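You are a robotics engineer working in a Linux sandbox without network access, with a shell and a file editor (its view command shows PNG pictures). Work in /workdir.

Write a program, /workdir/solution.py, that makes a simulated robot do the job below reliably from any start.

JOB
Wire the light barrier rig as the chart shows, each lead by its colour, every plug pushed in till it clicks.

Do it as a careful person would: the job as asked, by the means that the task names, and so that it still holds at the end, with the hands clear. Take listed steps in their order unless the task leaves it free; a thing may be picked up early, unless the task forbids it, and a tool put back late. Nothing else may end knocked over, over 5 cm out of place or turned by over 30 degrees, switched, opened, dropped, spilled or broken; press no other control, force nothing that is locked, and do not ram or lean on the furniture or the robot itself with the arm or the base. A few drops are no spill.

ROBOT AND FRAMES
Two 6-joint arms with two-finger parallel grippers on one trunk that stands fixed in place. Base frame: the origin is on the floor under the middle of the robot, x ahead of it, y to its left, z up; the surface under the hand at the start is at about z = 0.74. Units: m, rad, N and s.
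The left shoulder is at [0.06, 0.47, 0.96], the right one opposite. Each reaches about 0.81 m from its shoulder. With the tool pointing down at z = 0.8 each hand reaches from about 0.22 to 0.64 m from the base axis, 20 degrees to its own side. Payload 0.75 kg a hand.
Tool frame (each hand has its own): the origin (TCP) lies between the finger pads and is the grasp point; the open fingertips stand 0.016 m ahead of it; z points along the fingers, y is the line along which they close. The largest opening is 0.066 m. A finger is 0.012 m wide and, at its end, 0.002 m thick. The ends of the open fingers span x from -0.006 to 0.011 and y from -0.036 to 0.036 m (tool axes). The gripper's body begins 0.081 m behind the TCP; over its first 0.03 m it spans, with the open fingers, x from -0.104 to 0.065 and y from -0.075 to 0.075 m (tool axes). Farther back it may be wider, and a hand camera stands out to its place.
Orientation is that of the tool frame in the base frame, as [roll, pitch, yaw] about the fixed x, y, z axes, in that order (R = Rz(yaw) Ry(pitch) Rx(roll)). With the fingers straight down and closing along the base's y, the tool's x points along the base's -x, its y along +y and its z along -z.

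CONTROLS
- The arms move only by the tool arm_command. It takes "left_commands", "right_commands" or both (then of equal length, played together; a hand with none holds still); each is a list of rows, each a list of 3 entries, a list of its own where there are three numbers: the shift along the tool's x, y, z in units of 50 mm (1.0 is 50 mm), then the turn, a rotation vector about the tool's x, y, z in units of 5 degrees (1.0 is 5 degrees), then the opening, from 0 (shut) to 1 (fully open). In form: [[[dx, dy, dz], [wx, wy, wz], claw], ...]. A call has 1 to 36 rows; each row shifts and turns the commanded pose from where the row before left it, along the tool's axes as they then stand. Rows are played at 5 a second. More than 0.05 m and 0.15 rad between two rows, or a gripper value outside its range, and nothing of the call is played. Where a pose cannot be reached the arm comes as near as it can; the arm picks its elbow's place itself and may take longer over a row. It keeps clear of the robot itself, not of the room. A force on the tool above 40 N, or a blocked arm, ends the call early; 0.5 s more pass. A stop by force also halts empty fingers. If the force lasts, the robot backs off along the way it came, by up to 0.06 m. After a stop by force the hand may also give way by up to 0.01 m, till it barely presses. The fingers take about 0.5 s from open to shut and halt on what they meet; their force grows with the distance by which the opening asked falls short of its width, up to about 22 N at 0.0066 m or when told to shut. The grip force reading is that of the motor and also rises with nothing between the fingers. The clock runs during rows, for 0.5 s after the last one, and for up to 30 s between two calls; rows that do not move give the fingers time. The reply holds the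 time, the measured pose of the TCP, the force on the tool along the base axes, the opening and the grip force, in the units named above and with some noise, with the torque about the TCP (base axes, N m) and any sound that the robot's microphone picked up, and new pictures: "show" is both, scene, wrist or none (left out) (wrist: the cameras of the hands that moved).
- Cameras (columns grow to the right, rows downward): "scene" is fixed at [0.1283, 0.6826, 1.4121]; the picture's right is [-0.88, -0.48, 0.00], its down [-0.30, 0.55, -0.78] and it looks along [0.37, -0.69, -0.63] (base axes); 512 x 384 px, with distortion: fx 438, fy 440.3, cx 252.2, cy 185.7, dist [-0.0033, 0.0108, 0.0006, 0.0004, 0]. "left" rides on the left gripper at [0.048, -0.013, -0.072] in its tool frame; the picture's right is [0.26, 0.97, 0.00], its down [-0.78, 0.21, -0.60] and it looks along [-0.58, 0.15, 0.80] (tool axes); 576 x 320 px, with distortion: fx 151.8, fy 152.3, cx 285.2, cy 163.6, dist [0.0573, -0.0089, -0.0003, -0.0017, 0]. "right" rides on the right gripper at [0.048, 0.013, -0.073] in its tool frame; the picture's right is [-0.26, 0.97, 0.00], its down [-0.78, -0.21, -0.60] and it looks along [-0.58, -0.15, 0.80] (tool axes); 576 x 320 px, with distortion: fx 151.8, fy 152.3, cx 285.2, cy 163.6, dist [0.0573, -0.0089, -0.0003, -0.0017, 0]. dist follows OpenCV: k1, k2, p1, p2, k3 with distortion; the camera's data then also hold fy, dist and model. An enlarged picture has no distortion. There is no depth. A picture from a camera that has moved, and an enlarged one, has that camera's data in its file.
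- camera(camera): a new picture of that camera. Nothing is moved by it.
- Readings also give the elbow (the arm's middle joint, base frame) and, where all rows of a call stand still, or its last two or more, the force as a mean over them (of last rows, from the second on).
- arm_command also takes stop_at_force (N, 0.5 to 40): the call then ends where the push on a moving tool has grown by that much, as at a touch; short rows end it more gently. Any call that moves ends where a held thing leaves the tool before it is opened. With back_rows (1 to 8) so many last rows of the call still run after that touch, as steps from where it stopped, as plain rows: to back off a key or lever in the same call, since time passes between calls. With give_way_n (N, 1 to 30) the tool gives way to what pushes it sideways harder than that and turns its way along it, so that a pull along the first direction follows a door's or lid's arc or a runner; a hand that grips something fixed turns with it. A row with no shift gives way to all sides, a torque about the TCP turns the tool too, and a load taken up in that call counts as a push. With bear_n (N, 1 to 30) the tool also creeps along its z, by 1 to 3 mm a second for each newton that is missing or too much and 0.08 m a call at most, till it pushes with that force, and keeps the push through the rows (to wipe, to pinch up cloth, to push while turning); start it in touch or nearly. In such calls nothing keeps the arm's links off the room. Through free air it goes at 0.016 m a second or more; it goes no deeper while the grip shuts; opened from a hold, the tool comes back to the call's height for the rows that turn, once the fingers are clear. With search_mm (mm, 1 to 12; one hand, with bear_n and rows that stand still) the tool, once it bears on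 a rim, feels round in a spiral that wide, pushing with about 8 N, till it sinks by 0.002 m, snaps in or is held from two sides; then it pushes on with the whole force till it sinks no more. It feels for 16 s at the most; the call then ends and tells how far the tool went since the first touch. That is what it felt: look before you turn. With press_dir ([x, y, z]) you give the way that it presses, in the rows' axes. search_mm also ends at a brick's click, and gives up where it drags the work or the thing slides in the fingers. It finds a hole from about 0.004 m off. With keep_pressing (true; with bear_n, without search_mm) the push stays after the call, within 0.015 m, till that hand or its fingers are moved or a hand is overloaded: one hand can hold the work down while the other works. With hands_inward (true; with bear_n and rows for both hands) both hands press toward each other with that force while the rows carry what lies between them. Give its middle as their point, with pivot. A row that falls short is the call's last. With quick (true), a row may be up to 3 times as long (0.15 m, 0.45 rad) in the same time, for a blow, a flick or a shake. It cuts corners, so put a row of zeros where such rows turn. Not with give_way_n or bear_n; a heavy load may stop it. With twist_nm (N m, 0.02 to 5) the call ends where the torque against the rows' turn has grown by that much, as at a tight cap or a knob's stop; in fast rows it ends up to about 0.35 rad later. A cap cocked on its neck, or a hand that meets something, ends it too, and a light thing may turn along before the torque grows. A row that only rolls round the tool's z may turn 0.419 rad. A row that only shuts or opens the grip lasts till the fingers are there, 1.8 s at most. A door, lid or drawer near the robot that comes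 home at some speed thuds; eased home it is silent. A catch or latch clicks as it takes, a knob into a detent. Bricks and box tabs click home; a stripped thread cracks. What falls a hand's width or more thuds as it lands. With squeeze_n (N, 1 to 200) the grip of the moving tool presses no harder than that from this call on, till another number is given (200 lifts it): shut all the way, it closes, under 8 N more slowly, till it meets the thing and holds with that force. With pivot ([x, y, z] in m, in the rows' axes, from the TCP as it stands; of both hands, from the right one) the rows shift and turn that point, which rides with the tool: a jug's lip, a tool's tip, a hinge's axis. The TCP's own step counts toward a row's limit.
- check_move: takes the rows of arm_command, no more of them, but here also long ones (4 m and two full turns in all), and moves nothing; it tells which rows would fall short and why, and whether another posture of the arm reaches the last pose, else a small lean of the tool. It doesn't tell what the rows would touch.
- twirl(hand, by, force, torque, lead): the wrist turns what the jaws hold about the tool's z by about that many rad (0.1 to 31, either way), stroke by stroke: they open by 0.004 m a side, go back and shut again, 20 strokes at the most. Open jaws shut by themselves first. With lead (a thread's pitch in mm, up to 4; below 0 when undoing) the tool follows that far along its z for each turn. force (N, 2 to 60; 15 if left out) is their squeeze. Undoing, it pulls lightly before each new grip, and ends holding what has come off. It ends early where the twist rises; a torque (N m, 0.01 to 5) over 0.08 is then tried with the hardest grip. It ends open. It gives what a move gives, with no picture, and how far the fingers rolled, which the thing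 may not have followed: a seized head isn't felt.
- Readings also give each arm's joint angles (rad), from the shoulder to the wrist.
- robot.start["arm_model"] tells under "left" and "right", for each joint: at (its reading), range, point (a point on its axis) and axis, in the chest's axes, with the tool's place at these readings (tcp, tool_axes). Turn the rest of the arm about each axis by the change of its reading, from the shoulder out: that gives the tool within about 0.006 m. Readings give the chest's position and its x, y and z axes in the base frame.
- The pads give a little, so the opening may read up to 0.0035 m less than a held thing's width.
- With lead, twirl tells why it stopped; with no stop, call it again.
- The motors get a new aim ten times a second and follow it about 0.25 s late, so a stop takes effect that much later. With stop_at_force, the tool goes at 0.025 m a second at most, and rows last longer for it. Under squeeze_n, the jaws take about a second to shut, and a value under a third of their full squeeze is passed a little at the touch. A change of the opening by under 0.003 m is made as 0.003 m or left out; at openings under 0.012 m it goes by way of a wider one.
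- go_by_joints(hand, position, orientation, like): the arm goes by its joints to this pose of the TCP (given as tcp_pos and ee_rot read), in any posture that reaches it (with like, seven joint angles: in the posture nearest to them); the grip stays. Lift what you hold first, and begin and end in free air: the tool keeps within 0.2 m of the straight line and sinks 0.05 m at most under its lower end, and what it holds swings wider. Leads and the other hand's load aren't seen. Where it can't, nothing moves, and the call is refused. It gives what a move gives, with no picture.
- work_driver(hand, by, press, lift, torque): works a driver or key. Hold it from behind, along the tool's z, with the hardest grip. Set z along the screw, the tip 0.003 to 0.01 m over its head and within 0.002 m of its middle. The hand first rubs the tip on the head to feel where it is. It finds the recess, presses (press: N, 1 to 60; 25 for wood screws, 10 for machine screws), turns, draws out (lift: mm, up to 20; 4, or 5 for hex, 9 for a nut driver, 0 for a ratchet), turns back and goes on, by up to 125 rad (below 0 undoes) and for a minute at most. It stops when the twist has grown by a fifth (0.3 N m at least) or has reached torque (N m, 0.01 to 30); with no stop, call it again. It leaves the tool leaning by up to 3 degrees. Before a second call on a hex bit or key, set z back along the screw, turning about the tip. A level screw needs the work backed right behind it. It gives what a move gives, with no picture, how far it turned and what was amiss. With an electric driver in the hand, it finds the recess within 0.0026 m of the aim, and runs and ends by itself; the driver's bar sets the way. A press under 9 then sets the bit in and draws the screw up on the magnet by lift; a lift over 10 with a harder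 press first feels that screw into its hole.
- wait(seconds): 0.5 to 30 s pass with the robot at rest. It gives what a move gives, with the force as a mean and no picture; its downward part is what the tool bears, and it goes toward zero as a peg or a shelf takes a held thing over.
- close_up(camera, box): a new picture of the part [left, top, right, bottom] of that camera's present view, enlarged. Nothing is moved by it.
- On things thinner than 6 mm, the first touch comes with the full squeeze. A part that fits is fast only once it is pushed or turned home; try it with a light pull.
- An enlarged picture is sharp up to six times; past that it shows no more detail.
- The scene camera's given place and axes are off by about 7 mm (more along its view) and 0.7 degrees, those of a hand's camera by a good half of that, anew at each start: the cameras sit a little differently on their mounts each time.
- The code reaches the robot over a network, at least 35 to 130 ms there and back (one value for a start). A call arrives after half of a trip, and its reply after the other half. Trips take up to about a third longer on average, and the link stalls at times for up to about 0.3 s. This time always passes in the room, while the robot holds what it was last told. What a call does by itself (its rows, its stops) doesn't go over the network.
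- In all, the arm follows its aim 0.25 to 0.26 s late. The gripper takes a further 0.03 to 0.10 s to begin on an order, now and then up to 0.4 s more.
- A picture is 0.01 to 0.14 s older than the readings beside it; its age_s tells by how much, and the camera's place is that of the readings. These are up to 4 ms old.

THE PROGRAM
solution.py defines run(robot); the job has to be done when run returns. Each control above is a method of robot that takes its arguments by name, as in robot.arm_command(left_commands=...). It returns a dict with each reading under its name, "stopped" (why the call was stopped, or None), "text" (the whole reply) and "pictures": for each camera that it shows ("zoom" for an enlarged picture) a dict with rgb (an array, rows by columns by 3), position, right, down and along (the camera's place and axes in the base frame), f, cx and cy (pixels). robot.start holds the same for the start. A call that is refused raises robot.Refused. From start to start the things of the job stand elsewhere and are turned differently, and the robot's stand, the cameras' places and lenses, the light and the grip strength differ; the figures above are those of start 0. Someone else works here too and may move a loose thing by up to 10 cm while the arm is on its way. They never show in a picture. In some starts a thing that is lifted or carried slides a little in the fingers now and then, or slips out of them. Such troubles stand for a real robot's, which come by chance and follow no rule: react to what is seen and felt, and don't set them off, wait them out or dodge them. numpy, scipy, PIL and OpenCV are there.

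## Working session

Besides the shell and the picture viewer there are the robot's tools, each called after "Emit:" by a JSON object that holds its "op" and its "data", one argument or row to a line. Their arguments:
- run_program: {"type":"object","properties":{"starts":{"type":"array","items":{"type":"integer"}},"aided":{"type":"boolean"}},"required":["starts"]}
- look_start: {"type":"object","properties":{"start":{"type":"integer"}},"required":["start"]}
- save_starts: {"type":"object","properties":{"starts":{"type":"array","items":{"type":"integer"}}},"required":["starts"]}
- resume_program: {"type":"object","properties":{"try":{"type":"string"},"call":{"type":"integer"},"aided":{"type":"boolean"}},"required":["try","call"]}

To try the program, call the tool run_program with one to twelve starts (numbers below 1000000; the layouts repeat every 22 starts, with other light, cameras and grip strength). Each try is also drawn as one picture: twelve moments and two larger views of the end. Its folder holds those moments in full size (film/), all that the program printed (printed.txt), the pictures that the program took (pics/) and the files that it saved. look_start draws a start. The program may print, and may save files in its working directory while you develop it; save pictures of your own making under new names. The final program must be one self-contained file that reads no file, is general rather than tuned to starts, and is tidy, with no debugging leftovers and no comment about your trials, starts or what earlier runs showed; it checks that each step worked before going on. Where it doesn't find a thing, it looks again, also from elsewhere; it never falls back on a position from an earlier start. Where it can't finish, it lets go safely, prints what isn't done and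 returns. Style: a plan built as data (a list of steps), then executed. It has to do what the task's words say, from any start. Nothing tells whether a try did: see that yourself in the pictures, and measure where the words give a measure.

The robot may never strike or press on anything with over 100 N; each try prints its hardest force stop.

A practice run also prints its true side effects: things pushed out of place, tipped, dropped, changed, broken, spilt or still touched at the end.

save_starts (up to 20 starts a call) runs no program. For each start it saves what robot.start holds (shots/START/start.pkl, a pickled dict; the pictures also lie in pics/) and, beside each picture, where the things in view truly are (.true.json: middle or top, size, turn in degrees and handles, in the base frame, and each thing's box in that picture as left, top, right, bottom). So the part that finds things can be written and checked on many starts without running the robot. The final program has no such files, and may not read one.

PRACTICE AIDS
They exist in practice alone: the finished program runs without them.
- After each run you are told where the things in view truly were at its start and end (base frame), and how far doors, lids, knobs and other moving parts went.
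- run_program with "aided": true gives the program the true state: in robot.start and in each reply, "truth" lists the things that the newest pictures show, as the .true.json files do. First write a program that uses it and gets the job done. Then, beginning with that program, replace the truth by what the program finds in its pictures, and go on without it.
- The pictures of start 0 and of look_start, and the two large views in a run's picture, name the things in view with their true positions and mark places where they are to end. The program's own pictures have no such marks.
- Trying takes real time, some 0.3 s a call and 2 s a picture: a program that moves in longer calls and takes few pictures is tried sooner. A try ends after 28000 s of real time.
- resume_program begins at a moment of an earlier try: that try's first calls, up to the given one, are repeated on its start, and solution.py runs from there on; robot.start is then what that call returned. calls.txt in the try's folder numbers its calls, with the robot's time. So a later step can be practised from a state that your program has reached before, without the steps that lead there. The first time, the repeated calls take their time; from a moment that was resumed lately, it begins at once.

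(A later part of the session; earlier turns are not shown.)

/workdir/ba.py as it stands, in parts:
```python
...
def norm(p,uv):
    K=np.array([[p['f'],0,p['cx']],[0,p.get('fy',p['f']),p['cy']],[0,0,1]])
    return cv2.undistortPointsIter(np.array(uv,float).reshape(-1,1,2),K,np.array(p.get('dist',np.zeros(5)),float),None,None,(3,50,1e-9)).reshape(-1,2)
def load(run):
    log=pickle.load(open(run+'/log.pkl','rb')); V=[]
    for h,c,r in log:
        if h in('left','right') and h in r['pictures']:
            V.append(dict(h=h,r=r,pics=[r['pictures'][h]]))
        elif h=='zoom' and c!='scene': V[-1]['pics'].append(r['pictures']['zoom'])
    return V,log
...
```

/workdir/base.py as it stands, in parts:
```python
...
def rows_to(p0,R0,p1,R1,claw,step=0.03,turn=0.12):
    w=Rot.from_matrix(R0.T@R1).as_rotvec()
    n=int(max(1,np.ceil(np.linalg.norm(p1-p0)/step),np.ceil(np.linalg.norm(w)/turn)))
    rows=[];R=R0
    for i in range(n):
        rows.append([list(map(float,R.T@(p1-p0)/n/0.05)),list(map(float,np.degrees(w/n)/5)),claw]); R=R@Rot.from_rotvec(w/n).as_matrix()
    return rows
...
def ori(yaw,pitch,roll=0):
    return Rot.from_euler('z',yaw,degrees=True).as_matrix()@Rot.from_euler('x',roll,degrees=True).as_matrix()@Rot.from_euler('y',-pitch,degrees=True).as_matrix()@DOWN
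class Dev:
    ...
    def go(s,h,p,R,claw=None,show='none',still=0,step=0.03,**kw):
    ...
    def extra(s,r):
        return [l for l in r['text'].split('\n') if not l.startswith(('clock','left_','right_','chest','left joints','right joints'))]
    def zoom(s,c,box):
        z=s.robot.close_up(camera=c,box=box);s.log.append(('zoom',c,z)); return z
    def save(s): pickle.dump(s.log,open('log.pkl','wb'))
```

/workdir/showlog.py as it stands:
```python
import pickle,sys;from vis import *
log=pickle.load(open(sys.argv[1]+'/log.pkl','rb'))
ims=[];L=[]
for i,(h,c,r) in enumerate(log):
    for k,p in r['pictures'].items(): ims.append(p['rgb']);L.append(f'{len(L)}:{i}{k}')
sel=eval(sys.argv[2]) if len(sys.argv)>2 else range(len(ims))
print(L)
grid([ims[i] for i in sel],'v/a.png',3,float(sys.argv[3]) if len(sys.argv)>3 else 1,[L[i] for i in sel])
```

View /workdir/v/a.png

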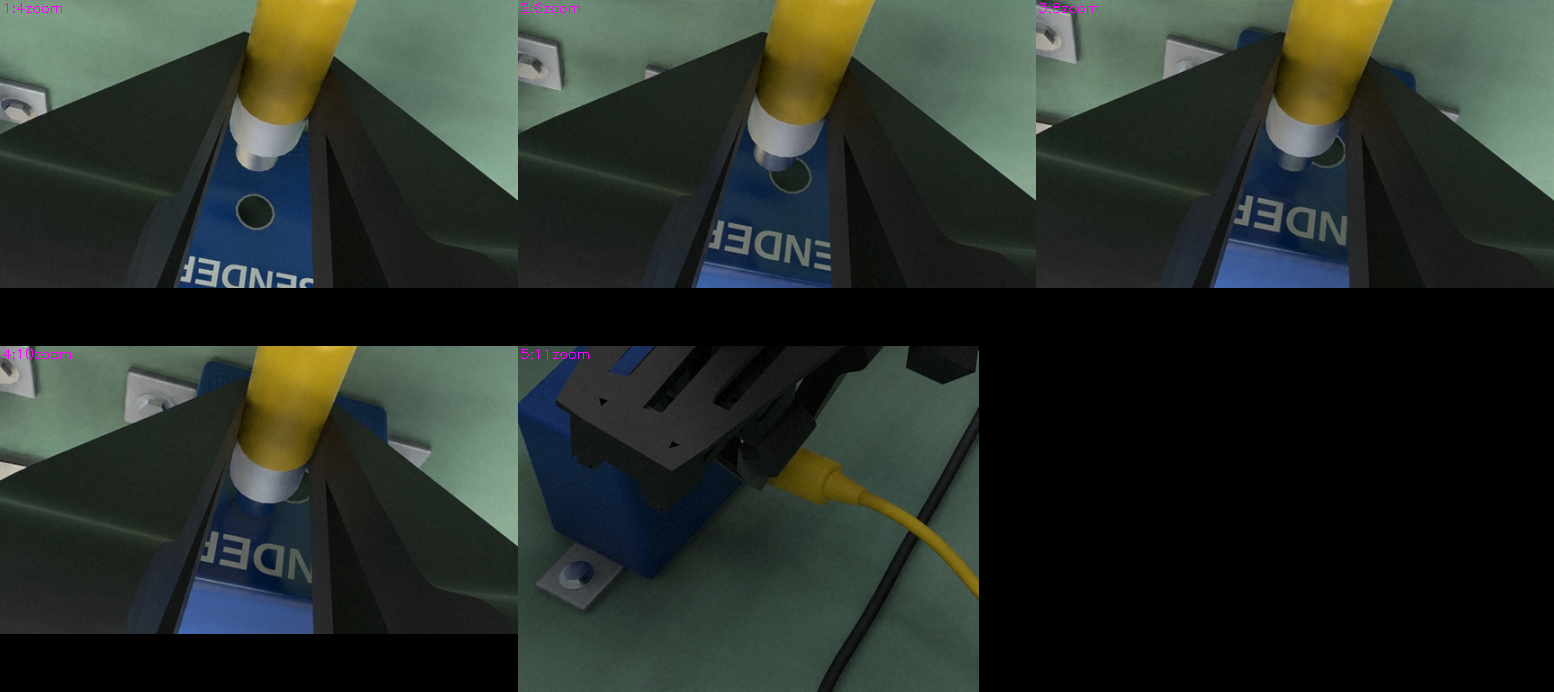

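```bash
cd /workdir; cat > kin.py <<'EOF'
import numpy as np,pickle
from scipy.spatial.transform import Rotation as Rot
np.set_printoptions(suppress=True,linewidth=200,precision=3)
class Chain:
    def __init__(s,start,h):
        m=start['arm_model'][h];s.k=[i for i,a in enumerate(m['axis']) if np.any(a)]
        s.axis=np.array(m['axis'])[s.k];s.axis/=np.linalg.norm(s.axis,axis=1)[:,None]
        s.pt=np.array(m['point'])[s.k]+start['chest position'];s.at=np.array(m['at'])[s.k]
        s.tcp=np.array(m['tcp'])+start['chest position'];s.R=Rot.from_matrix(np.array(m['tool_axes']).T).as_matrix()
    def fk(s,q):
        R=np.eye(3);t=np.zeros(3);A=[];P=[]
        for a,p,Q in zip(s.axis,s.pt,Rot.from_rotvec(s.axis*(q-s.at)[:,None]).as_matrix()):
            A.append(R@a);P.append(R@p+t);t=t+R@(p-Q@p);R=R@Q
        p=R@s.tcp+t;A=np.array(A)
        return p,R@s.R,np.vstack([np.cross(A,p-np.array(P)).T,A.T])
    def ik(s,p,R,q):
        for i in range(20):
            a,B,J=s.fk(q);q=q+np.linalg.solve(J.T@J+1e-6*np.eye(6),J.T@np.r_[p-a,Rot.from_matrix(R@B.T).as_rotvec()])
        return q
if __name__=='__main__':
  for run in ('004_start0','004_start4'):
    log=pickle.load(open(f'runs/{run}/log.pkl','rb'));C={h:Chain(log[0][2],h) for h in('left','right')}
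    last=None
    for h,c,r in log:
        if h!='left':continue
        q=np.array(r[h+'_joint angles'])[C[h].k];p,R,J=C[h].fk(q)
        Rm=Rot.from_euler('xyz',r[h+'_ee_rot']).as_matrix()
        qc=C[h].ik(*c,q)
        tau=J.T@np.r_[r[h+'_contact_force'],r[h+'_moment']]
        print(((p-r[h+'_tcp_pos'])*1e3).round(1),'lag',((qc-q)*1e3).round(0),'moved',None if last is None else ((q-last)*1e3).round(0),tau.round(1));last=q
EOF
python3 kin.py; for s in 1 4 20; do awk 'NR%3==2' runs/004_start$s/ba.txt | cut -c1-120; done
```

```text
[-0.1  0.1  0.4] lag [ 3.  7. 12. -1. -9.  4.] moved None [-0.  -1.9 -1.5 -0.1  0.1 -0. ]
[-0.4 -0.3 -0.3] lag [ -2.   2.  14. -12.  -8.   8.] moved [ -16.   77.  107. -297. -393.  105.] [-0.1 -1.8 -1.5 -0.2 -0.1  0. ]
[ 0.2 -0.1  0.7] lag [ -2. -16.  11. -11.  -6.   4.] moved [-187. -196.  298.   30. -129. -169.] [ 0.5  0.1 -3.8 -0.3 -2.2 -0. ]
[-0.6  0.1 -0.2] lag [ -2.   7.   9. -19.  -7.  15.] moved [   0.  114.  126.  -75. -248.  104.] [ 0.1 -2.  -1.7 -0.1 -0.2  0. ]
[-0.1 -0.1  0.5] lag [  0.   3.  -4. -16.   1.   9.] moved [ -97.  134. -189.   59.   35. -146.] [ 0.   0.8  4.   0.3  1.9 -0. ]
[-0.3 -0.2  0.1] lag [ -2.   2.   3. -19.  -6.   9.] moved [-232.    2.  211.  223. -286. -632.] [ 0.6 -1.2 -1.1  0.  -0.2 -0. ]
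[ 0.4 -0.  -0. ] lag [  7.   5.  -5. -22.   8.  24.] moved [ 286.  185. -239. -312.  145.  782.] [-0.8  0.5  3.5  0.3  1.7  0.1]
[ 0.  -0.3  0.5] lag [  3.   5.  -5. -20.   6.  15.] moved [ -37.   80. -111.   30.   19.  -63.] [-0.5  0.9  4.   0.1  1.9 -0.1]
[-0.1 -0.1 -0.1] lag [  2.  -0.   0. -14.  -1.  10.] moved [ 190.   77. -175.  120.   12.  122.] [-0.2  1.   4.2  0.1  2.1 -0. ]
[ 0.7 -0.3  1.1] lag [-1.  0.  4. -8. -2.  5.] moved [ -12.  120. -201.   25.   73.  -44.] [-0.6  1.   4.4  0.   2.5 -0.1]
[-0.5 -0.1 -0.6] lag [ -0.  -4.  10.  -6. -12.   7.] moved [  63.  137. -240.  132.  -15.    0.] [-0.5  0.6  4.1 -0.2  2.7 -0.1]
[-0.  -0.3 -0.5] lag [  2. -36.  15.  -4.  -1.   3.] moved [ 192. -171.  192. -461.  130.  453.] [ 1.5  1.5 -4.  -0.1 -3.2  0.1]
[0.1 0.5 0.4] lag [ 5. -3.  7. -3. -5.  8.] moved [  17.   34. -212.  365.  425. -294.] [-0.7  1.2  3.6  0.   2.5 -0. ]
[-0.2 -0.7  0.9] lag [  1. -21.  11.  -9.  -9.   5.] moved [-104. -361.  712.  -71. -557. -511.] [ 0.9  1.1 -3.4 -0.1 -2.2 -0.1]
[-0.2 -0.4  0.1] lag [ -8. -17.   7.   2.   2. -10.] moved [ -269.  -195.   315.   487.  -136. -1164.] [-0.3  1.2 -2.  -0.  -1.6 -0. ]
[0.4 0.1 0.2] lag [ -3.   6.  -8. -10.   2.   2.] moved [ -84.   33.  -74.  204.  195. -732.] [ 0.4  0.8  3.4 -0.4  1.4  0. ]
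[0.3 0.3 0.1] lag [ 3.  4. -3. -6. -5. 13.] moved [ 243.  274. -384. -299.  138.  465.] [ 0.2  0.9  4.3 -0.1  2.3  0. ]
[ 0.   0.7 -0.4] lag [ 2.  2. -2. -1. -2.  4.] moved [ 193.  -23. -153. -542.  321. 2550.] [-1.1  0.5  3.2  0.3  2.   0. ]
[-0.   0.2 -0.1] lag [  1. -16.   6.  -8.  -1.  -1.] moved [ -17. -291.  398. -568. -338.  -93.] [ 2.   0.9 -3.2 -0.4 -2.1  0.1]
[-0.1  0.   0.2] lag [-2.  4. -7. -0.  6. -1.] moved [-145.   45. -253.  641.  202. -619.] [-0.3  0.8  3.8  0.3  2.1 -0. ]
[-0.1 -0.1  0.2] lag [ 1. -8.  2. -7.  9.  9.] moved [-586. -590.  478.  314.  323. -723.] [ 0.3 -0.4 -3.3  0.1 -2.2  0. ]
[-0.3 -0.1 -0.2] lag [ -2. -11.  -8.  -1.  10.  -1.] moved None [-0.  -0.3 -4.3 -0.1 -2.8 -0. ]
[-0.6  0.3 -0.7] lag [ -3.  14.  -1. -10.  -2.   4.] moved [ -21.   48.  102. -299. -380.  103.] [ 0.3 -2.4 -1.9 -0.  -0.1  0.1]
[-0.6 -0.1 -0.7] lag [  1. -10.  -0. -11.  -1.   3.] moved [-190. -191.  295.   32. -129. -172.] [ 0.3  0.4 -3.7 -0.4 -2.3 -0. ]
[-0.6 -0.6 -0.1] lag [ -1.  13.   3. -18.  -1.  12.] moved [   2.  114.  120.  -75. -248.  106.] [-0.  -2.2 -2.  -0.1 -0.3  0.1]
[ 0.1 -0.2  0.4] lag [  4.  12.  -8. -15.   4.  10.] moved [-100.  132. -190.   59.   38. -150.] [0.  0.2 2.3 0.3 1.2 0.1]
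[ 0.1  0.2 -0.2] lag [ -5.   9.   3. -10.   1.  -1.] moved [-225.    4.  207.  215. -290. -621.] [ 0.1 -2.1 -1.8 -0.1 -0.4 -0.1]
[-0.2 -0.6 -0.1] lag [ -3.  11.  -4. -20.   3.  13.] moved [ 292.  185. -240. -306.  157.  783.] [-0.8  0.2  3.3  0.3  1.7  0.1]
[-0.1  0.2 -0.1] lag [ -3.  10.  -3. -17.  -0.   9.] moved [ -41.   82. -112.   30.   20.  -68.] [-0.2  0.3  3.3  0.1  1.7 -0.1]
[-0.7  0.2 -1.1] lag [-3.  6. -2. -2. -3.  2.] moved [ 189.   75. -171.  110.    7.  124.] [ 0.  -0.2  3.6  0.   2.1 -0.1]
[-0.3 -0.2 -0.2] lag [-3.  6. -2. -1. -1. -5.] moved [ -14.  120. -197.   31.   71.  -42.] [-0.7 -0.   3.5 -0.1  2.3 -0.1]
[-0.2 -0.2 -0.5] lag [-1.  4. -0.  5. -6.  2.] moved [  61.  135. -236.  128.  -21.   -5.] [ 0.6  0.6  4.1  0.1  2.9 -0.1]
[-0.6 -0.2 -1.1] lag [ -4. -23.   5.   1.   2.   2.] moved [ 197. -176.  192. -456.  133.  450.] [ 1.6  1.3 -3.8 -0.  -3.4  0.1]
[-0.1  0.4 -0.5] lag [ 2.  8. -6. -1.  2.  0.] moved [  14.   36. -209.  368.  422. -288.] [-0.4  1.3  4.8  0.1  3.5 -0. ]
[ 0.4 -0.2  0.2] lag [ -1. -13.   4.  -1.  -1.  -1.] moved [-105. -358.  706.  -76. -558. -513.] [ 0.5  0.9 -3.6 -0.2 -2.2 -0.1]
[-0.5 -0.2 -0.5] lag [ -2. -11.   6.  -5.   0.   2.] moved [ -277.  -193.   308.   501.  -126. -1181.] [-0.2  0.9 -3.1 -0.  -2.1 -0.1]
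[ 0.2  0.2 -0.2] lag [-1. 13. -8. -3.  1.  3.] moved [ -79.   33.  -75.  190.  194. -720.] [ 0.9  0.4  3.5 -0.4  1.7 -0.1]
[-0.1 -0.3 -0.1] lag [ 5. 11. -4. -5.  1.  6.] moved [ 243.  274. -383. -293.  131.  472.] [0.4 0.5 3.7 0.  2.2 0.1]
[-0.3  0.2 -0.8] lag [ 2.  7. -5.  3.  0.  0.] moved [ 195.  -21. -150. -545.  324. 2546.] [-0.7  0.5  3.7  0.4  2.4 -0. ]
[ 0.  -0.2  0.4] lag [ -4. -11.   5.  -5.  -4.  -6.] moved [ -13. -292.  396. -567. -333.  -92.] [ 1.9  0.8 -3.4 -0.4 -2.3  0.2]
[-0.7 -0.4 -0.9] lag [ -5.  11. -11.   5.   4.  -5.] moved [-147.   44. -251.  639.  202. -620.] [-0.4  0.6  3.9  0.3  2.2 -0. ]
[-0.1  0.2  0.1] lag [ -1.   5.  -5. -10.   7.  -1.] moved [-587. -595.  480.  322.  322. -717.] [ 0.2 -0.2 -3.3  0.1 -2.3 -0. ]
med 0.14982932502162657 0.8919298245614035
2 l 64 rot [-0.4  1.2  0.4] tool [ 0.2  1.2 -0.5] dc [ 0.2 -0.9  0.1] dtcp [-1.  -0.7 -1.5]
5 l 10 rot [-0.4 -1.3 -0.2] tool [ 0.1 -1.3  0.2] dc [ 2.7 -2.1 -6.3] dtcp [ 3.8 -2.6 -4.6]
8 l 87 rot [0.1 0.9 0.7] tool [-0.4  0.7 -0.8] dc [4.  1.7 3.9] dtcp [3.2 2.6 2.8]
11 l 175 rot [0.6 1.  0.9] tool [-1.   0.8 -0.6] dc [5.4 2.9 3.4] dtcp [4.6 4.5 2.2]
14 l 35 rot [-1.2  0.9  0.4] tool [ 1.2 -0.5 -0.9] dc [-0.3 -0.6  1.8] dtcp [-0.7 -1.3  2.2]
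17 l 18 rot [1.  1.5 0.9] tool [-1.9  0.8 -0.3] dc [ 5.9 -1.2 -0.2] dtcp [ 3.8  0.6 -0.8]
20 l 0 rot [0. 0. 0.] tool [0. 0. 0.] dc [0. 0. 0.] dtcp [0. 0. 0.]
23 r 62 rot [-0.2 -0.9  0.2] tool [ 0.1 -0.9 -0.3] dc [-2.6 -0.7 -1.2] dtcp [-1.7 -0.6 -0. ]
26 r 38 rot [-0.2 -0.7  0.5] tool [ 0.2 -0.6 -0.6] dc [-2.   0.3 -0.6] dtcp [-1.4  0.8  0.2]
29 r 75 rot [-0.1 -0.9  0.2] tool [-0.  -0.8 -0.4] dc [-4.  -0.5 -1. ] dtcp [-3.2 -0.3  0. ]
32 r 133 rot [ 0.2 -1.   0.2] tool [-0.3 -0.9 -0.2] dc [-5.  -1.3 -1.3] dtcp [-4.3 -1.  -0. ]
35 r 15 rot [-0.1 -0.6  0.6] tool [ 0.3 -0.2 -0.8] dc [-0.1 -2.5 -2.2] dtcp [-0.2 -2.1 -1.8]
38 r 22 rot [ 0.1 -1.3  0. ] tool [-0.7 -1.1  0.2] dc [-4.3 -0.2 -1.2] dtcp [-3.1 -0.1 -0. ]
41 r 5 rot [-0.6  0.3 -0.2] tool [0.6 0.3 0.2] dc [ 5.2  1.  -0.6] dtcp [ 4.7  0.  -0.7]
med 0.1668951778723915 0.902348224513173
2 l 199 rot [-1.3  0.5  1.2] tool [ 0.8  0.5 -1.5] dc [ 3.1 -1.9  2.6] dtcp [ 2.4 -1.6  1.7]
5 l 86 rot [-1.3 -0.2  1.8] tool [ 0.5 -0.5 -2.1] dc [ 8.5 -3.1  5.1] dtcp [ 8.9 -1.9  5.5]
8 l 68 rot [-0.9  0.7  1.5] tool [ 0.3  0.4 -1.8] dc [3.3 1.2 4.3] dtcp [2.6 2.3 3.4]
11 l 151 rot [-0.8  0.9  1.2] tool [ 0.   0.7 -1.6] dc [0.9 4.6 0.6] dtcp [ 0.2  5.7 -0.6]
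14 l 33 rot [-0.8  0.7  1.6] tool [ 0.4 -0.4 -1.8] dc [ 6.8 -0.1  3.8] dtcp [7.7 0.4 4.1]
17 l 100 rot [-0.6  0.5  1.3] tool [-0.2  0.7 -1.3] dc [0.1 2.5 0.8] dtcp [-1.4  3.3 -0.1]
20 l 61 rot [-1.5  0.1  0.6] tool [ 1.5  0.1 -0.6] dc [ 8.1 -3.1  3.9] dtcp [ 7.9 -4.4  3.5]
23 r 44 rot [-0.8  0.3  0.9] tool [ 0.4  0.3 -1.1] dc [-7.3 -0.4 -4.1] dtcp [-7.4 -0.  -4.3]
26 r 8 rot [-0.7 -1.2  1.1] tool [ 0.5 -1.  -1.4] dc [-7.4  0.3 -7.3] dtcp [-6.5  1.1 -5.8]
29 r 47 rot [-0.7 -0.1  1. ] tool [ 0.3  0.1 -1.1] dc [ 0.2 -3.7 -0.7] dtcp [ 0.4 -3.2 -0.6]
32 r 65 rot [-1.5 -0.5  0.6] tool [ 0.9 -0.4 -1.3] dc [ 3.9 -4.4 -2. ] dtcp [ 4.4 -4.6 -1.1]
35 r 44 rot [-0.  -1.2  0.9] tool [ 0.7 -0.6 -1.2] dc [-6.8  3.1 -5. ] dtcp [-6.6  3.8 -4.1]
38 r 50 rot [-0.7  1.1  1. ] tool [ 0.7  0.6 -1.3] dc [ 0.7 -3.7 -2.3] dtcp [ 0.5 -3.4 -2.8]
41 r 2 rot [-1.   0.6  2.8] tool [ 1.   0.6 -2.8] dc [-3.   1.8 -4.4] dtcp [-3.2  2.9 -4.8]
```

```bash
cd /workdir; sed -i "s/'left joints','right joints'))/'left joints','right joints','stops so'))/" base.py; cat base.py > solution.py; cat >> solution.py <<'EOF'
import sys
def run(robot):
    sys.stdout=open('out.txt','w',buffering=1)
    d=Dev(robot)
    h='left'
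    d.go(h,[0.40,0.22,0.84],ori(-45,15),0.0)
    R=ori(2,15)
    d.go(h,[0.48,0.33,0.80],R,0.0)
    def tr(r): 
        t=[t for t in r['truth'] if t['name']=='yellow plug'][-1]; print('     ',t['centre'],t['tilt']); return np.array(t['centre'])
    off=np.array([0,0.008,0.002])
    for x in (0.50,0.51,0.52,0.53,0.54,0.545,0.548,0.551,0.554,0.557,0.560,0.563,0.566):
        w=np.array([x,0.322+(x-0.547)*0.035,0.774])
        d.go(h,w+off,R,0.0,still=1); c=tr(d.zoom(h,[200,130,350,213]))
        if x<0.545: off[1:]+=0.7*(w-c)[1:]
        if 'click' in d.r['text']: break
    d.go(h,w+off-[0.004,0,0],R,0.0,still=1)
    d.go(h,w+off-[0.004,0,0],R,0.4,still=1); tr(d.zoom(h,[200,130,350,213]))
    d.go(h,w+off+[-0.02,0,0.04],R,0.6,still=1); tr(d.zoom(h,[200,80,400,190]))
    d.zoom('scene',[100,260,185,324])
    d.save()
EOF
```

```text
(no output)
```

Emit:
{"op": "resume_program", "data": {
  "try": "005_start0",
  "call": 29,
  "aided": true
}}

```text
start 0: the program ran to its end; ended at 43 s after 34 calls; force stops 1, the hardest at 40 N; side effects: none; picture: runs/007_start0/film.png
truly, at the start (base frame, m): yellow lead middle [0.324, 0.308, 0.743]; yellow plug middle [0.316, 0.149, 0.747], turned 178.0 degrees; yellow plug middle [0.362, 0.153, 0.747], turned 16.0 degrees; orange lead middle [0.36, -0.143, 0.748]; orange plug middle [0.373, 0.012, 0.747], turned 164.0 degrees; orange plug middle [0.418, 0.004, 0.747], turned -7.0 degrees; black lead middle [0.468, 0.329, 0.743]; black plug middle [0.477, 0.169, 0.747], turned 180.0 degrees; black plug middle [0.522, 0.179, 0.747], turned -176.0 degrees; purple lead middle [0.415, -0.232, 0.743]; purple plug middle [0.32, -0.104, 0.747], turned -158.0 degrees; purple plug middle [0.36,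 -0.082, 0.747], turned 36.0 degrees
truly, at the end (base frame, m): yellow lead middle [0.335, 0.343, 0.744]; yellow plug middle [0.315, 0.157, 0.748], turned 173.0 degrees; yellow plug middle [0.534, 0.317, 0.747], turned 79.0 degrees; orange lead middle [0.36, -0.143, 0.748]; orange plug middle [0.373, 0.012, 0.747], turned 164.0 degrees; orange plug middle [0.418, 0.004, 0.747], turned -7.0 degrees; black lead middle [0.468, 0.329, 0.743]; black plug middle [0.477, 0.169, 0.747], turned 151.0 degrees; black plug middle [0.522, 0.179, 0.748], turned 67.0 degrees; purple lead middle [0.415, -0.232, 0.743]; purple plug middle [0.32, -0.104, 0.747], turned -158.0 degrees; purple plug middle [0.36, -0.082, 0.747], turned 36.0 degrees; wiring chart middle [0.739, 0.058, 0.873], turned -88.0 degrees
```

```bash
cd /workdir; R=$(ls -d runs/* | tail -1); cat $R/out.txt; python3 showlog.py $R "[1,2,3,5,7,-4,-3,-2,-1]" 0.8
```

```text
left 22.8 to [0.4  0.22 0.84] err [ 2.1 -4.5  3.5] [-0.6 -0.3 -0.2] F [8.8, -6.9, -6.4] open 0.0139 22.0 None []
left 24.8 to [0.48 0.33 0.8 ] err [-1.1 -3.4  8.8] [-1.  -0.5 -0.1] F [-9.8, 3.4, 2.9] open 0.0139 22.3 None []
left 26.0 to [0.5    0.3284 0.776 ] err [-0.9 -5.1 10.2] [-1.1 -0.5  0.1] F [-9.6, 2.9, 3.8] open 0.0139 22.1 None []
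      [0.493, 0.319, 0.775] 91
left 27.0 to [0.51   0.3297 0.7753] err [ 0.5 -5.4 10.6] [-0.9 -0.6  0.1] F [-11.2, 3.8, 2.8] open 0.0139 21.7 None []
      [0.504, 0.32, 0.775] 91
left 28.1 to [0.52   0.3305 0.7746] err [ 0.1 -5.4  9.1] [-0.9 -0.6  0.2] F [-11.6, 4.2, 2.5] open 0.0139 22.0 None []
      [0.513, 0.321, 0.773] 91
left 29.1 to [0.53   0.3309 0.7753] err [ 0.3 -5.   9.1] [-0.9 -0.6  0.3] F [-12.4, 4.1, 2.6] open 0.0139 22.0 None []
      [0.524, 0.322, 0.774] 91
left 30.2 to [0.54   0.3308 0.7753] err [ 0.2 -4.8  9.5] [-1.  -0.6  0.3] F [-12.1, 4.1, 2.6] open 0.0139 22.1 None []
      [0.534, 0.322, 0.774] 91
left 31.2 to [0.545  0.3308 0.7753] err [-3.2 -5.5  9.8] [-0.9  0.1  0.5] F [-19.6, 5.3, 6.7] open 0.0139 21.9 None []
      [0.535, 0.322, 0.774] 90
left 32.3 to [0.548  0.3309 0.7753] err [-5.9 -5.3  6.1] [-0.7  0.8  0.4] F [-22.8, 5.7, 6.0] open 0.0142 22.1 None []
      [0.535, 0.322, 0.77] 98
left 33.3 to [0.551  0.331  0.7753] err [-8.4 -5.7  4.8] [-0.6  1.1  0.5] F [-24.8, 7.3, 6.5] open 0.0142 22.3 None []
      [0.535, 0.322, 0.768] 101
left 34.4 to [0.554  0.3311 0.7753] err [-10.8  -6.    2.5] [-0.5  1.7  0.5] F [-28.3, 8.1, 5.5] open 0.0142 22.3 None []
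      [0.535, 0.322, 0.765] 107
left 35.4 to [0.557  0.3312 0.7753] err [-12.8  -6.1   0.5] [-0.4  2.1  0.5] F [-30.5, 8.1, 6.3] open 0.0142 21.9 None []
      [0.536, 0.322, 0.762] 113
left 36.5 to [0.56   0.3313 0.7753] err [-15.3  -6.5  -0.3] [-0.3  2.5  0.6] F [-33.1, 8.6, 6.5] open 0.0142 21.7 None []
      [0.536, 0.322, 0.761] 115
left 37.5 to [0.563  0.3315 0.7753] err [-17.5  -6.8  -1.2] [-0.3  2.8  0.7] F [-37.2, 9.9, 8.2] open 0.0142 22.5 None []
      [0.537, 0.321, 0.76] 117
left 38.4 to [0.566  0.3316 0.7753] err [-20.3  -6.7  -1.3] [-0.2  3.2  0.7] F [7.8, -1.9, 2.7] open 0.0142 21.9 stopped in row 2 (left hand): the force on the tool passed its limit at 40 N (the readings are from after the stop); the commanded pose is now the measured one ['stopped in row 2 (left hand): the force on the tool passed its limit at 40 N (the readings are from after the stop); the commanded pose is now the measured one']
      [0.537, 0.322, 0.76] 117
left 39.5 to [0.562  0.3316 0.7753] err [-18.7  -6.2  -4. ] [-0.3  3.   0.9] F [15.0, -4.2, -3.3] open 0.0142 22.2 None []
left 41.5 to [0.562  0.3316 0.7753] err [-18.2  -6.4  -3.8] [-0.3  2.8  0.9] F [3.5, -0.7, 0.2] open 0.0262 0.1 None []
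      [0.534, 0.317, 0.748] 90
left 42.8 to [0.546  0.3316 0.8153] err [-18.5  -5.7  -8.9] [-0.   3.1  0.7] F [12.9, -4.9, -7.5] open 0.0391 0.1 None []
      [0.534, 0.317, 0.747] 90
['0:0zoom', '1:4zoom', '2:6zoom', '3:8zoom', '4:10zoom', '5:12zoom', '6:14zoom', '7:16zoom', '8:18zoom', '9:20zoom', '10:22zoom', '11:24zoom', '12:26zoom', '13:28zoom', '14:31zoom', '15:33zoom', '16:34zoom']
```

View /workdir/v/a.png

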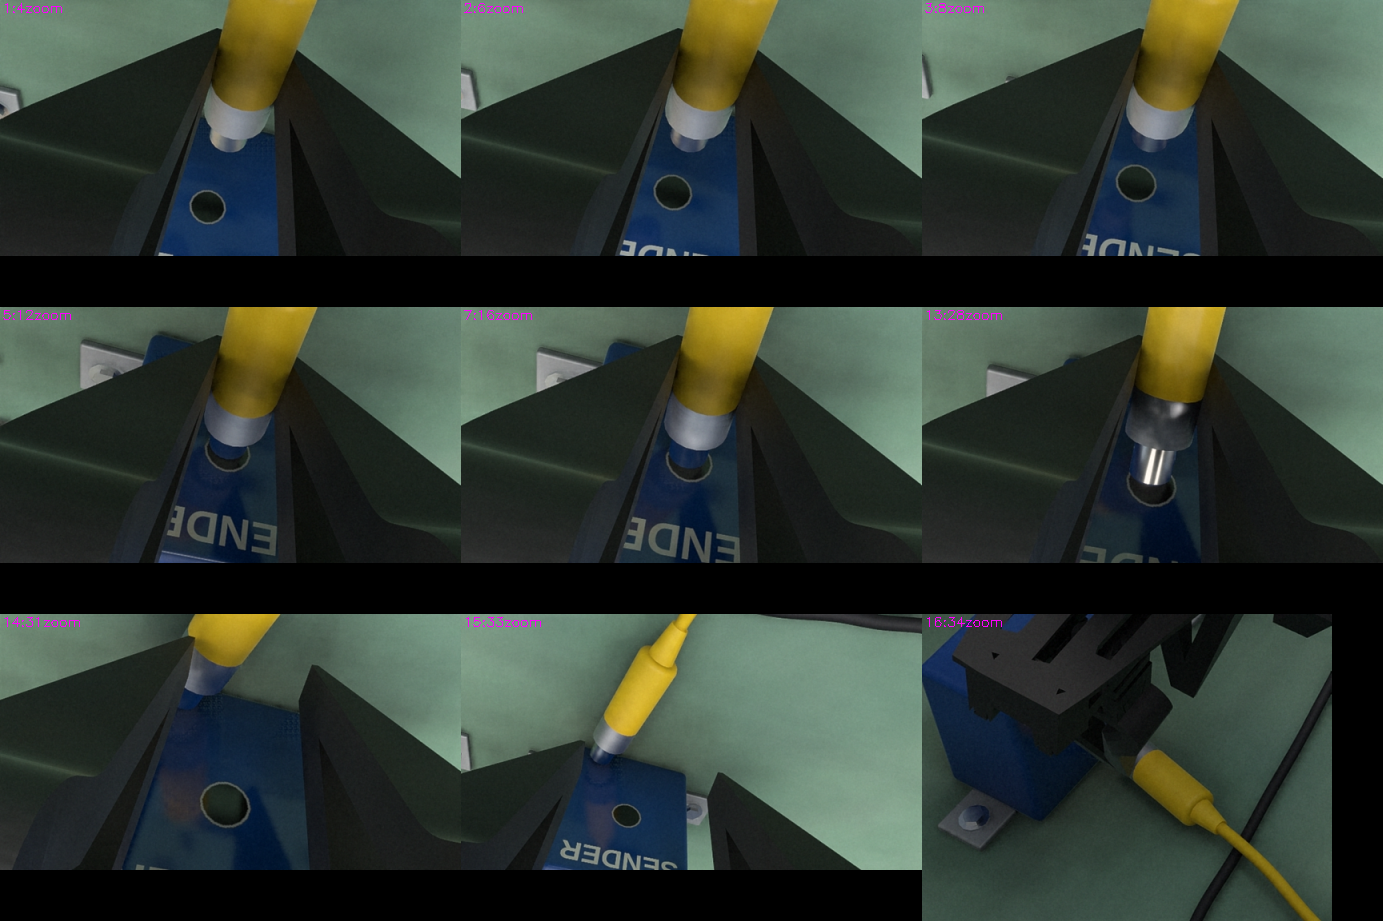

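```bash
cd /workdir; cat >> base.py <<'EOF'
def zoom_at(d,h,X,half):
    p=d.robot.camera(camera=h)['pictures'][h]
    q=np.array([p['right'],p['down'],p['along']])@(np.array(X)-p['position']);x=q[:2]/q[2];r2=x@x;x=x*(1+.0573*r2-.0089*r2*r2)*p['f']+[p['cx'],p['cy']]
    x=np.clip(x,[half,half/1.8],[576-half,320-half/1.8])
    return d.zoom(h,[int(x[0]-half),int(x[1]-half/1.8),int(x[0]+half),int(x[1]+half/1.8)])
EOF
cat base.py > solution.py; cat >> solution.py <<'EOF'
import sys
def run(robot):
    sys.stdout=open('out.txt','w',buffering=1)
    d=Dev(robot)
    d.go('right',[0.3,-0.3,1.0],ori(0,0))
    h='left'
    d.go(h,[0.40,0.165,0.79],ori(5,0),1.0,show='wrist',still=2)
    zoom_at(d,h,[0.367,0.153,0.7475],66)
    zoom_at(d,h,[0.367,0.137,0.7475],48)
    d.zoom(h,[215,110,345,182])
    d.go(h,[0.45,0.25,0.82],ori(2,20),1.0)
    d.go(h,[0.54,0.33,0.785],ori(2,30),1.0,show='wrist',still=2); zoom_at(d,h,[0.574,0.322,0.774],48)
    d.go(h,[0.50,0.33,0.785],ori(2,30),1.0,show='wrist',still=2); zoom_at(d,h,[0.574,0.322,0.774],48)
    d.go(h,[0.47,0.09,0.79],ori(2,30),1.0,show='wrist',still=2); zoom_at(d,h,[0.577,0.084,0.774],48)
    d.go(h,[0.53,0.09,0.79],ori(2,30),1.0,show='wrist',still=2); zoom_at(d,h,[0.577,0.084,0.774],48)
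    d.go(h,[0.53,0.065,0.80],ori(2,30),1.0,show='wrist',still=2); zoom_at(d,h,[0.577,0.06,0.774],70)
    d.zoom(h,[215.5,110.2,300,282]);
    d.go(h,[0.4,0.1,0.9],ori(-90,10),1.0,show='wrist')
    d.go(h,[0.35,0.25,0.80],ori(-90,30),1.0,show='wrist')
    # platform
    for x in (0.26,0.24,0.22,0.20,0.18):
      for yaw,roll in ((-90,0),(-90,-15),(-90,-30),(0,0),(-45,0),(-135,0)):
        R=ori(yaw,15,roll);p=np.array([x,0.15,0.76])
        rows=rows_to(*d.cmd[h],np.array([0.33,0.15,0.76]),R,0.5,0.2,0.5)+rows_to(np.array([0.33,0.15,0.76]),R,p,R,0.5,0.02)
        print(x,yaw,roll,{k:v for k,v in robot.check_move(left_commands=rows).items() if k in('text',)})
    d.save()
EOF
```

```text
(no output)
```

Emit:
{"op": "run_program", "data": {
  "starts": [0]
}}

```text
start 0: the program ran to its end; ended at 24 s after 56 calls; force stops 0; side effects: none; picture: runs/008_start0/film.png
truly, at the start (base frame, m): yellow lead middle [0.324, 0.308, 0.743]; yellow plug middle [0.316, 0.149, 0.747], turned 178.0 degrees; yellow plug middle [0.362, 0.153, 0.747], turned 16.0 degrees; orange lead middle [0.36, -0.143, 0.748]; orange plug middle [0.373, 0.012, 0.747], turned 164.0 degrees; orange plug middle [0.418, 0.004, 0.747], turned -7.0 degrees; black lead middle [0.468, 0.329, 0.743]; black plug middle [0.477, 0.169, 0.747], turned 180.0 degrees; black plug middle [0.522, 0.179, 0.747], turned -176.0 degrees; purple lead middle [0.415, -0.232, 0.743]; purple plug middle [0.32, -0.104, 0.747], turned -158.0 degrees; purple plug middle [0.36, -0.082, 0.747], turned 36.0 degrees
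truly, at the end (base frame, m): yellow lead middle [0.324, 0.308, 0.743]; yellow plug middle [0.316, 0.149, 0.747], turned 178.0 degrees; yellow plug middle [0.362, 0.153, 0.747], turned 16.0 degrees; orange lead middle [0.36, -0.143, 0.748]; orange plug middle [0.373, 0.012, 0.747], turned 164.0 degrees; orange plug middle [0.418, 0.004, 0.747], turned -7.0 degrees; black lead middle [0.468, 0.329, 0.743]; black plug middle [0.477, 0.169, 0.747], turned 180.0 degrees; black plug middle [0.522, 0.179, 0.747], turned -176.0 degrees; purple lead middle [0.415, -0.232, 0.743]; purple plug middle [0.32, -0.104, 0.747], turned -158.0 degrees; purple plug middle [0.36, -0.082, 0.747], turned 36.0 degrees; wiring chart middle [0.739, 0.058, 0.873], turned -88.0 degrees
```

```bash
cd /workdir; R=$(ls -d runs/* | tail -1); grep -v "^left\|every row" $R/out.txt | cut -c1-420; python3 showlog.py $R "[4,5,6,8,14,16,17,18,19]" 1
```

```text
right 2.0 to [ 0.3 -0.3  1. ] err [1.5 1.8 0.3] [0.1 0.6 0.1] F [8.5, 5.9, 2.5] open 0.066 0.1 None []
0.24 -90 0 {'text': "left hand would fall short: row 6 (row 6: the arm would meet the robot's body; short by 0.01 m and 0.0 rad; no clear posture reaches the last pose from here; it does with the tool turned by [0.0, 0.244, -0.07] rad about the base axes)"}
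0.24 0 0 {'text': "left hand would fall short: row 9 (row 9: the arm would meet the robot's body; short by 0.021 m and 0.0 rad; no clear posture reaches the last pose from here; it does with the tool turned by [-0.175, 0.192, -0.052] rad about the base axes)"}
0.24 -45 0 {'text': "left hand would fall short: row 7 (row 7: the arm would meet the robot's body; short by 0.012 m and 0.0 rad; no clear posture reaches the last pose from here; it does with the tool turned by [-0.175, 0.175, -0.07] rad about the base axes)"}
0.22 -90 0 {'text': "left hand would fall short: row 6, 7 (row 6: the arm would meet the robot's body; short by 0.011 m and 0.0 rad; no clear posture reaches the last pose from here; it does with the tool turned by [0.0, 0.506, -0.14] rad about the base axes)"}
0.22 -90 -15 {'text': "left hand would fall short: row 7 (row 7: the arm would meet the robot's body; short by 0.003 m and 0.0 rad; no clear posture reaches the last pose from here; it does with the tool turned by [-0.017, 0.244, -0.07] rad about the base axes)"}
0.22 0 0 {'text': "left hand would fall short: row 8, 9, 10 (row 8: the arm would meet the robot's body; short by 0.004 m and 0.0 rad; no clear posture reaches the last pose from here; it does with the tool turned by [-0.349, 0.367, -0.105] rad about the base axes)"}
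0.22 -45 0 {'text': "left hand would fall short: row 7, 8 (row 7: the arm would meet the robot's body; short by 0.014 m and 0.0 rad; no clear posture reaches the last pose from here; it does with the tool turned by [0.017, 0.506, -0.105] rad about the base axes)"}
0.22 -135 0 {'text': "left hand would fall short: row 8 (row 8: the arm would meet the robot's body; short by 0.006 m and 0.0 rad; no clear posture reaches the last pose from here; it does with the tool turned by [0.175, 0.175, -0.07] rad about the base axes)"}
0.2 -90 0 {'text': "left hand would fall short: row 6, 7, 8 (row 6: the arm would meet the robot's body; short by 0.013 m and 0.0 rad; no clear posture reaches the last pose from here)"}
0.2 -90 -15 {'text': "left hand would fall short: row 7, 8 (row 7: the arm would meet the robot's body; short by 0.005 m and 0.0 rad; no clear posture reaches the last pose from here)"}
0.2 -90 -30 {'text': "left hand would fall short: row 9 (row 9: the arm would meet the robot's body; short by 0.014 m and 0.0 rad; no clear posture reaches the last pose from here)"}
0.2 0 0 {'text': "left hand would fall short: row 8, 9, 10, 11 (row 8: the arm would meet the robot's body; short by 0.005 m and 0.0 rad; no clear posture reaches the last pose from here; it does with the tool turned by [-0.349, 0.367, -0.105] rad about the base axes)"}
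0.2 -45 0 {'text': "left hand would fall short: row 7, 8, 9 (row 7: the arm would meet the robot's body; short by 0.015 m and 0.0 rad; no clear posture reaches the last pose from here)"}
0.2 -135 0 {'text': "left hand would fall short: row 8, 9 (row 8: the arm would meet the robot's body; short by 0.007 m and 0.0 rad; no clear posture reaches the last pose from here)"}
0.18 -90 0 {'text': "left hand would fall short: row 6, 7, 8, 9 (row 6: the arm would meet the robot's body; short by 0.014 m and 0.0 rad; no clear posture reaches the last pose from here)"}
0.18 -90 -15 {'text': "left hand would fall short: row 7, 8, 9 (row 7: the arm would meet the robot's body; short by 0.006 m and 0.0 rad; no clear posture reaches the last pose from here)"}
0.18 -90 -30 {'text': "left hand would fall short: row 9, 10 (row 9: the arm would meet the robot's body; short by 0.015 m and 0.0 rad; no clear posture reaches the last pose from here)"}
0.18 0 0 {'text': "left hand would fall short: row 8, 9, 10, 11, 12 (row 8: the arm would meet the robot's body; short by 0.005 m and 0.0 rad; no clear posture reaches the last pose from here)"}
0.18 -45 0 {'text': "left hand would fall short: row 7, 8, 9, 10 (row 7: the arm would meet the robot's body; short by 0.016 m and 0.0 rad; no clear posture reaches the last pose from here)"}
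0.18 -135 0 {'text': "left hand would fall short: row 8, 9, 10 (row 8: the arm would meet the robot's body; short by 0.008 m and 0.0 rad; no clear posture reaches the last pose from here)"}
['0:0scene', '1:0right', '2:0left', '3:2left', '4:3zoom', '5:4zoom', '6:5zoom', '7:7left', '8:8zoom', '9:9left', '10:10zoom', '11:11left', '12:12zoom', '13:13left', '14:14zoom', '15:15left', '16:16zoom', '17:17zoom', '18:18left', '19:19left']
```

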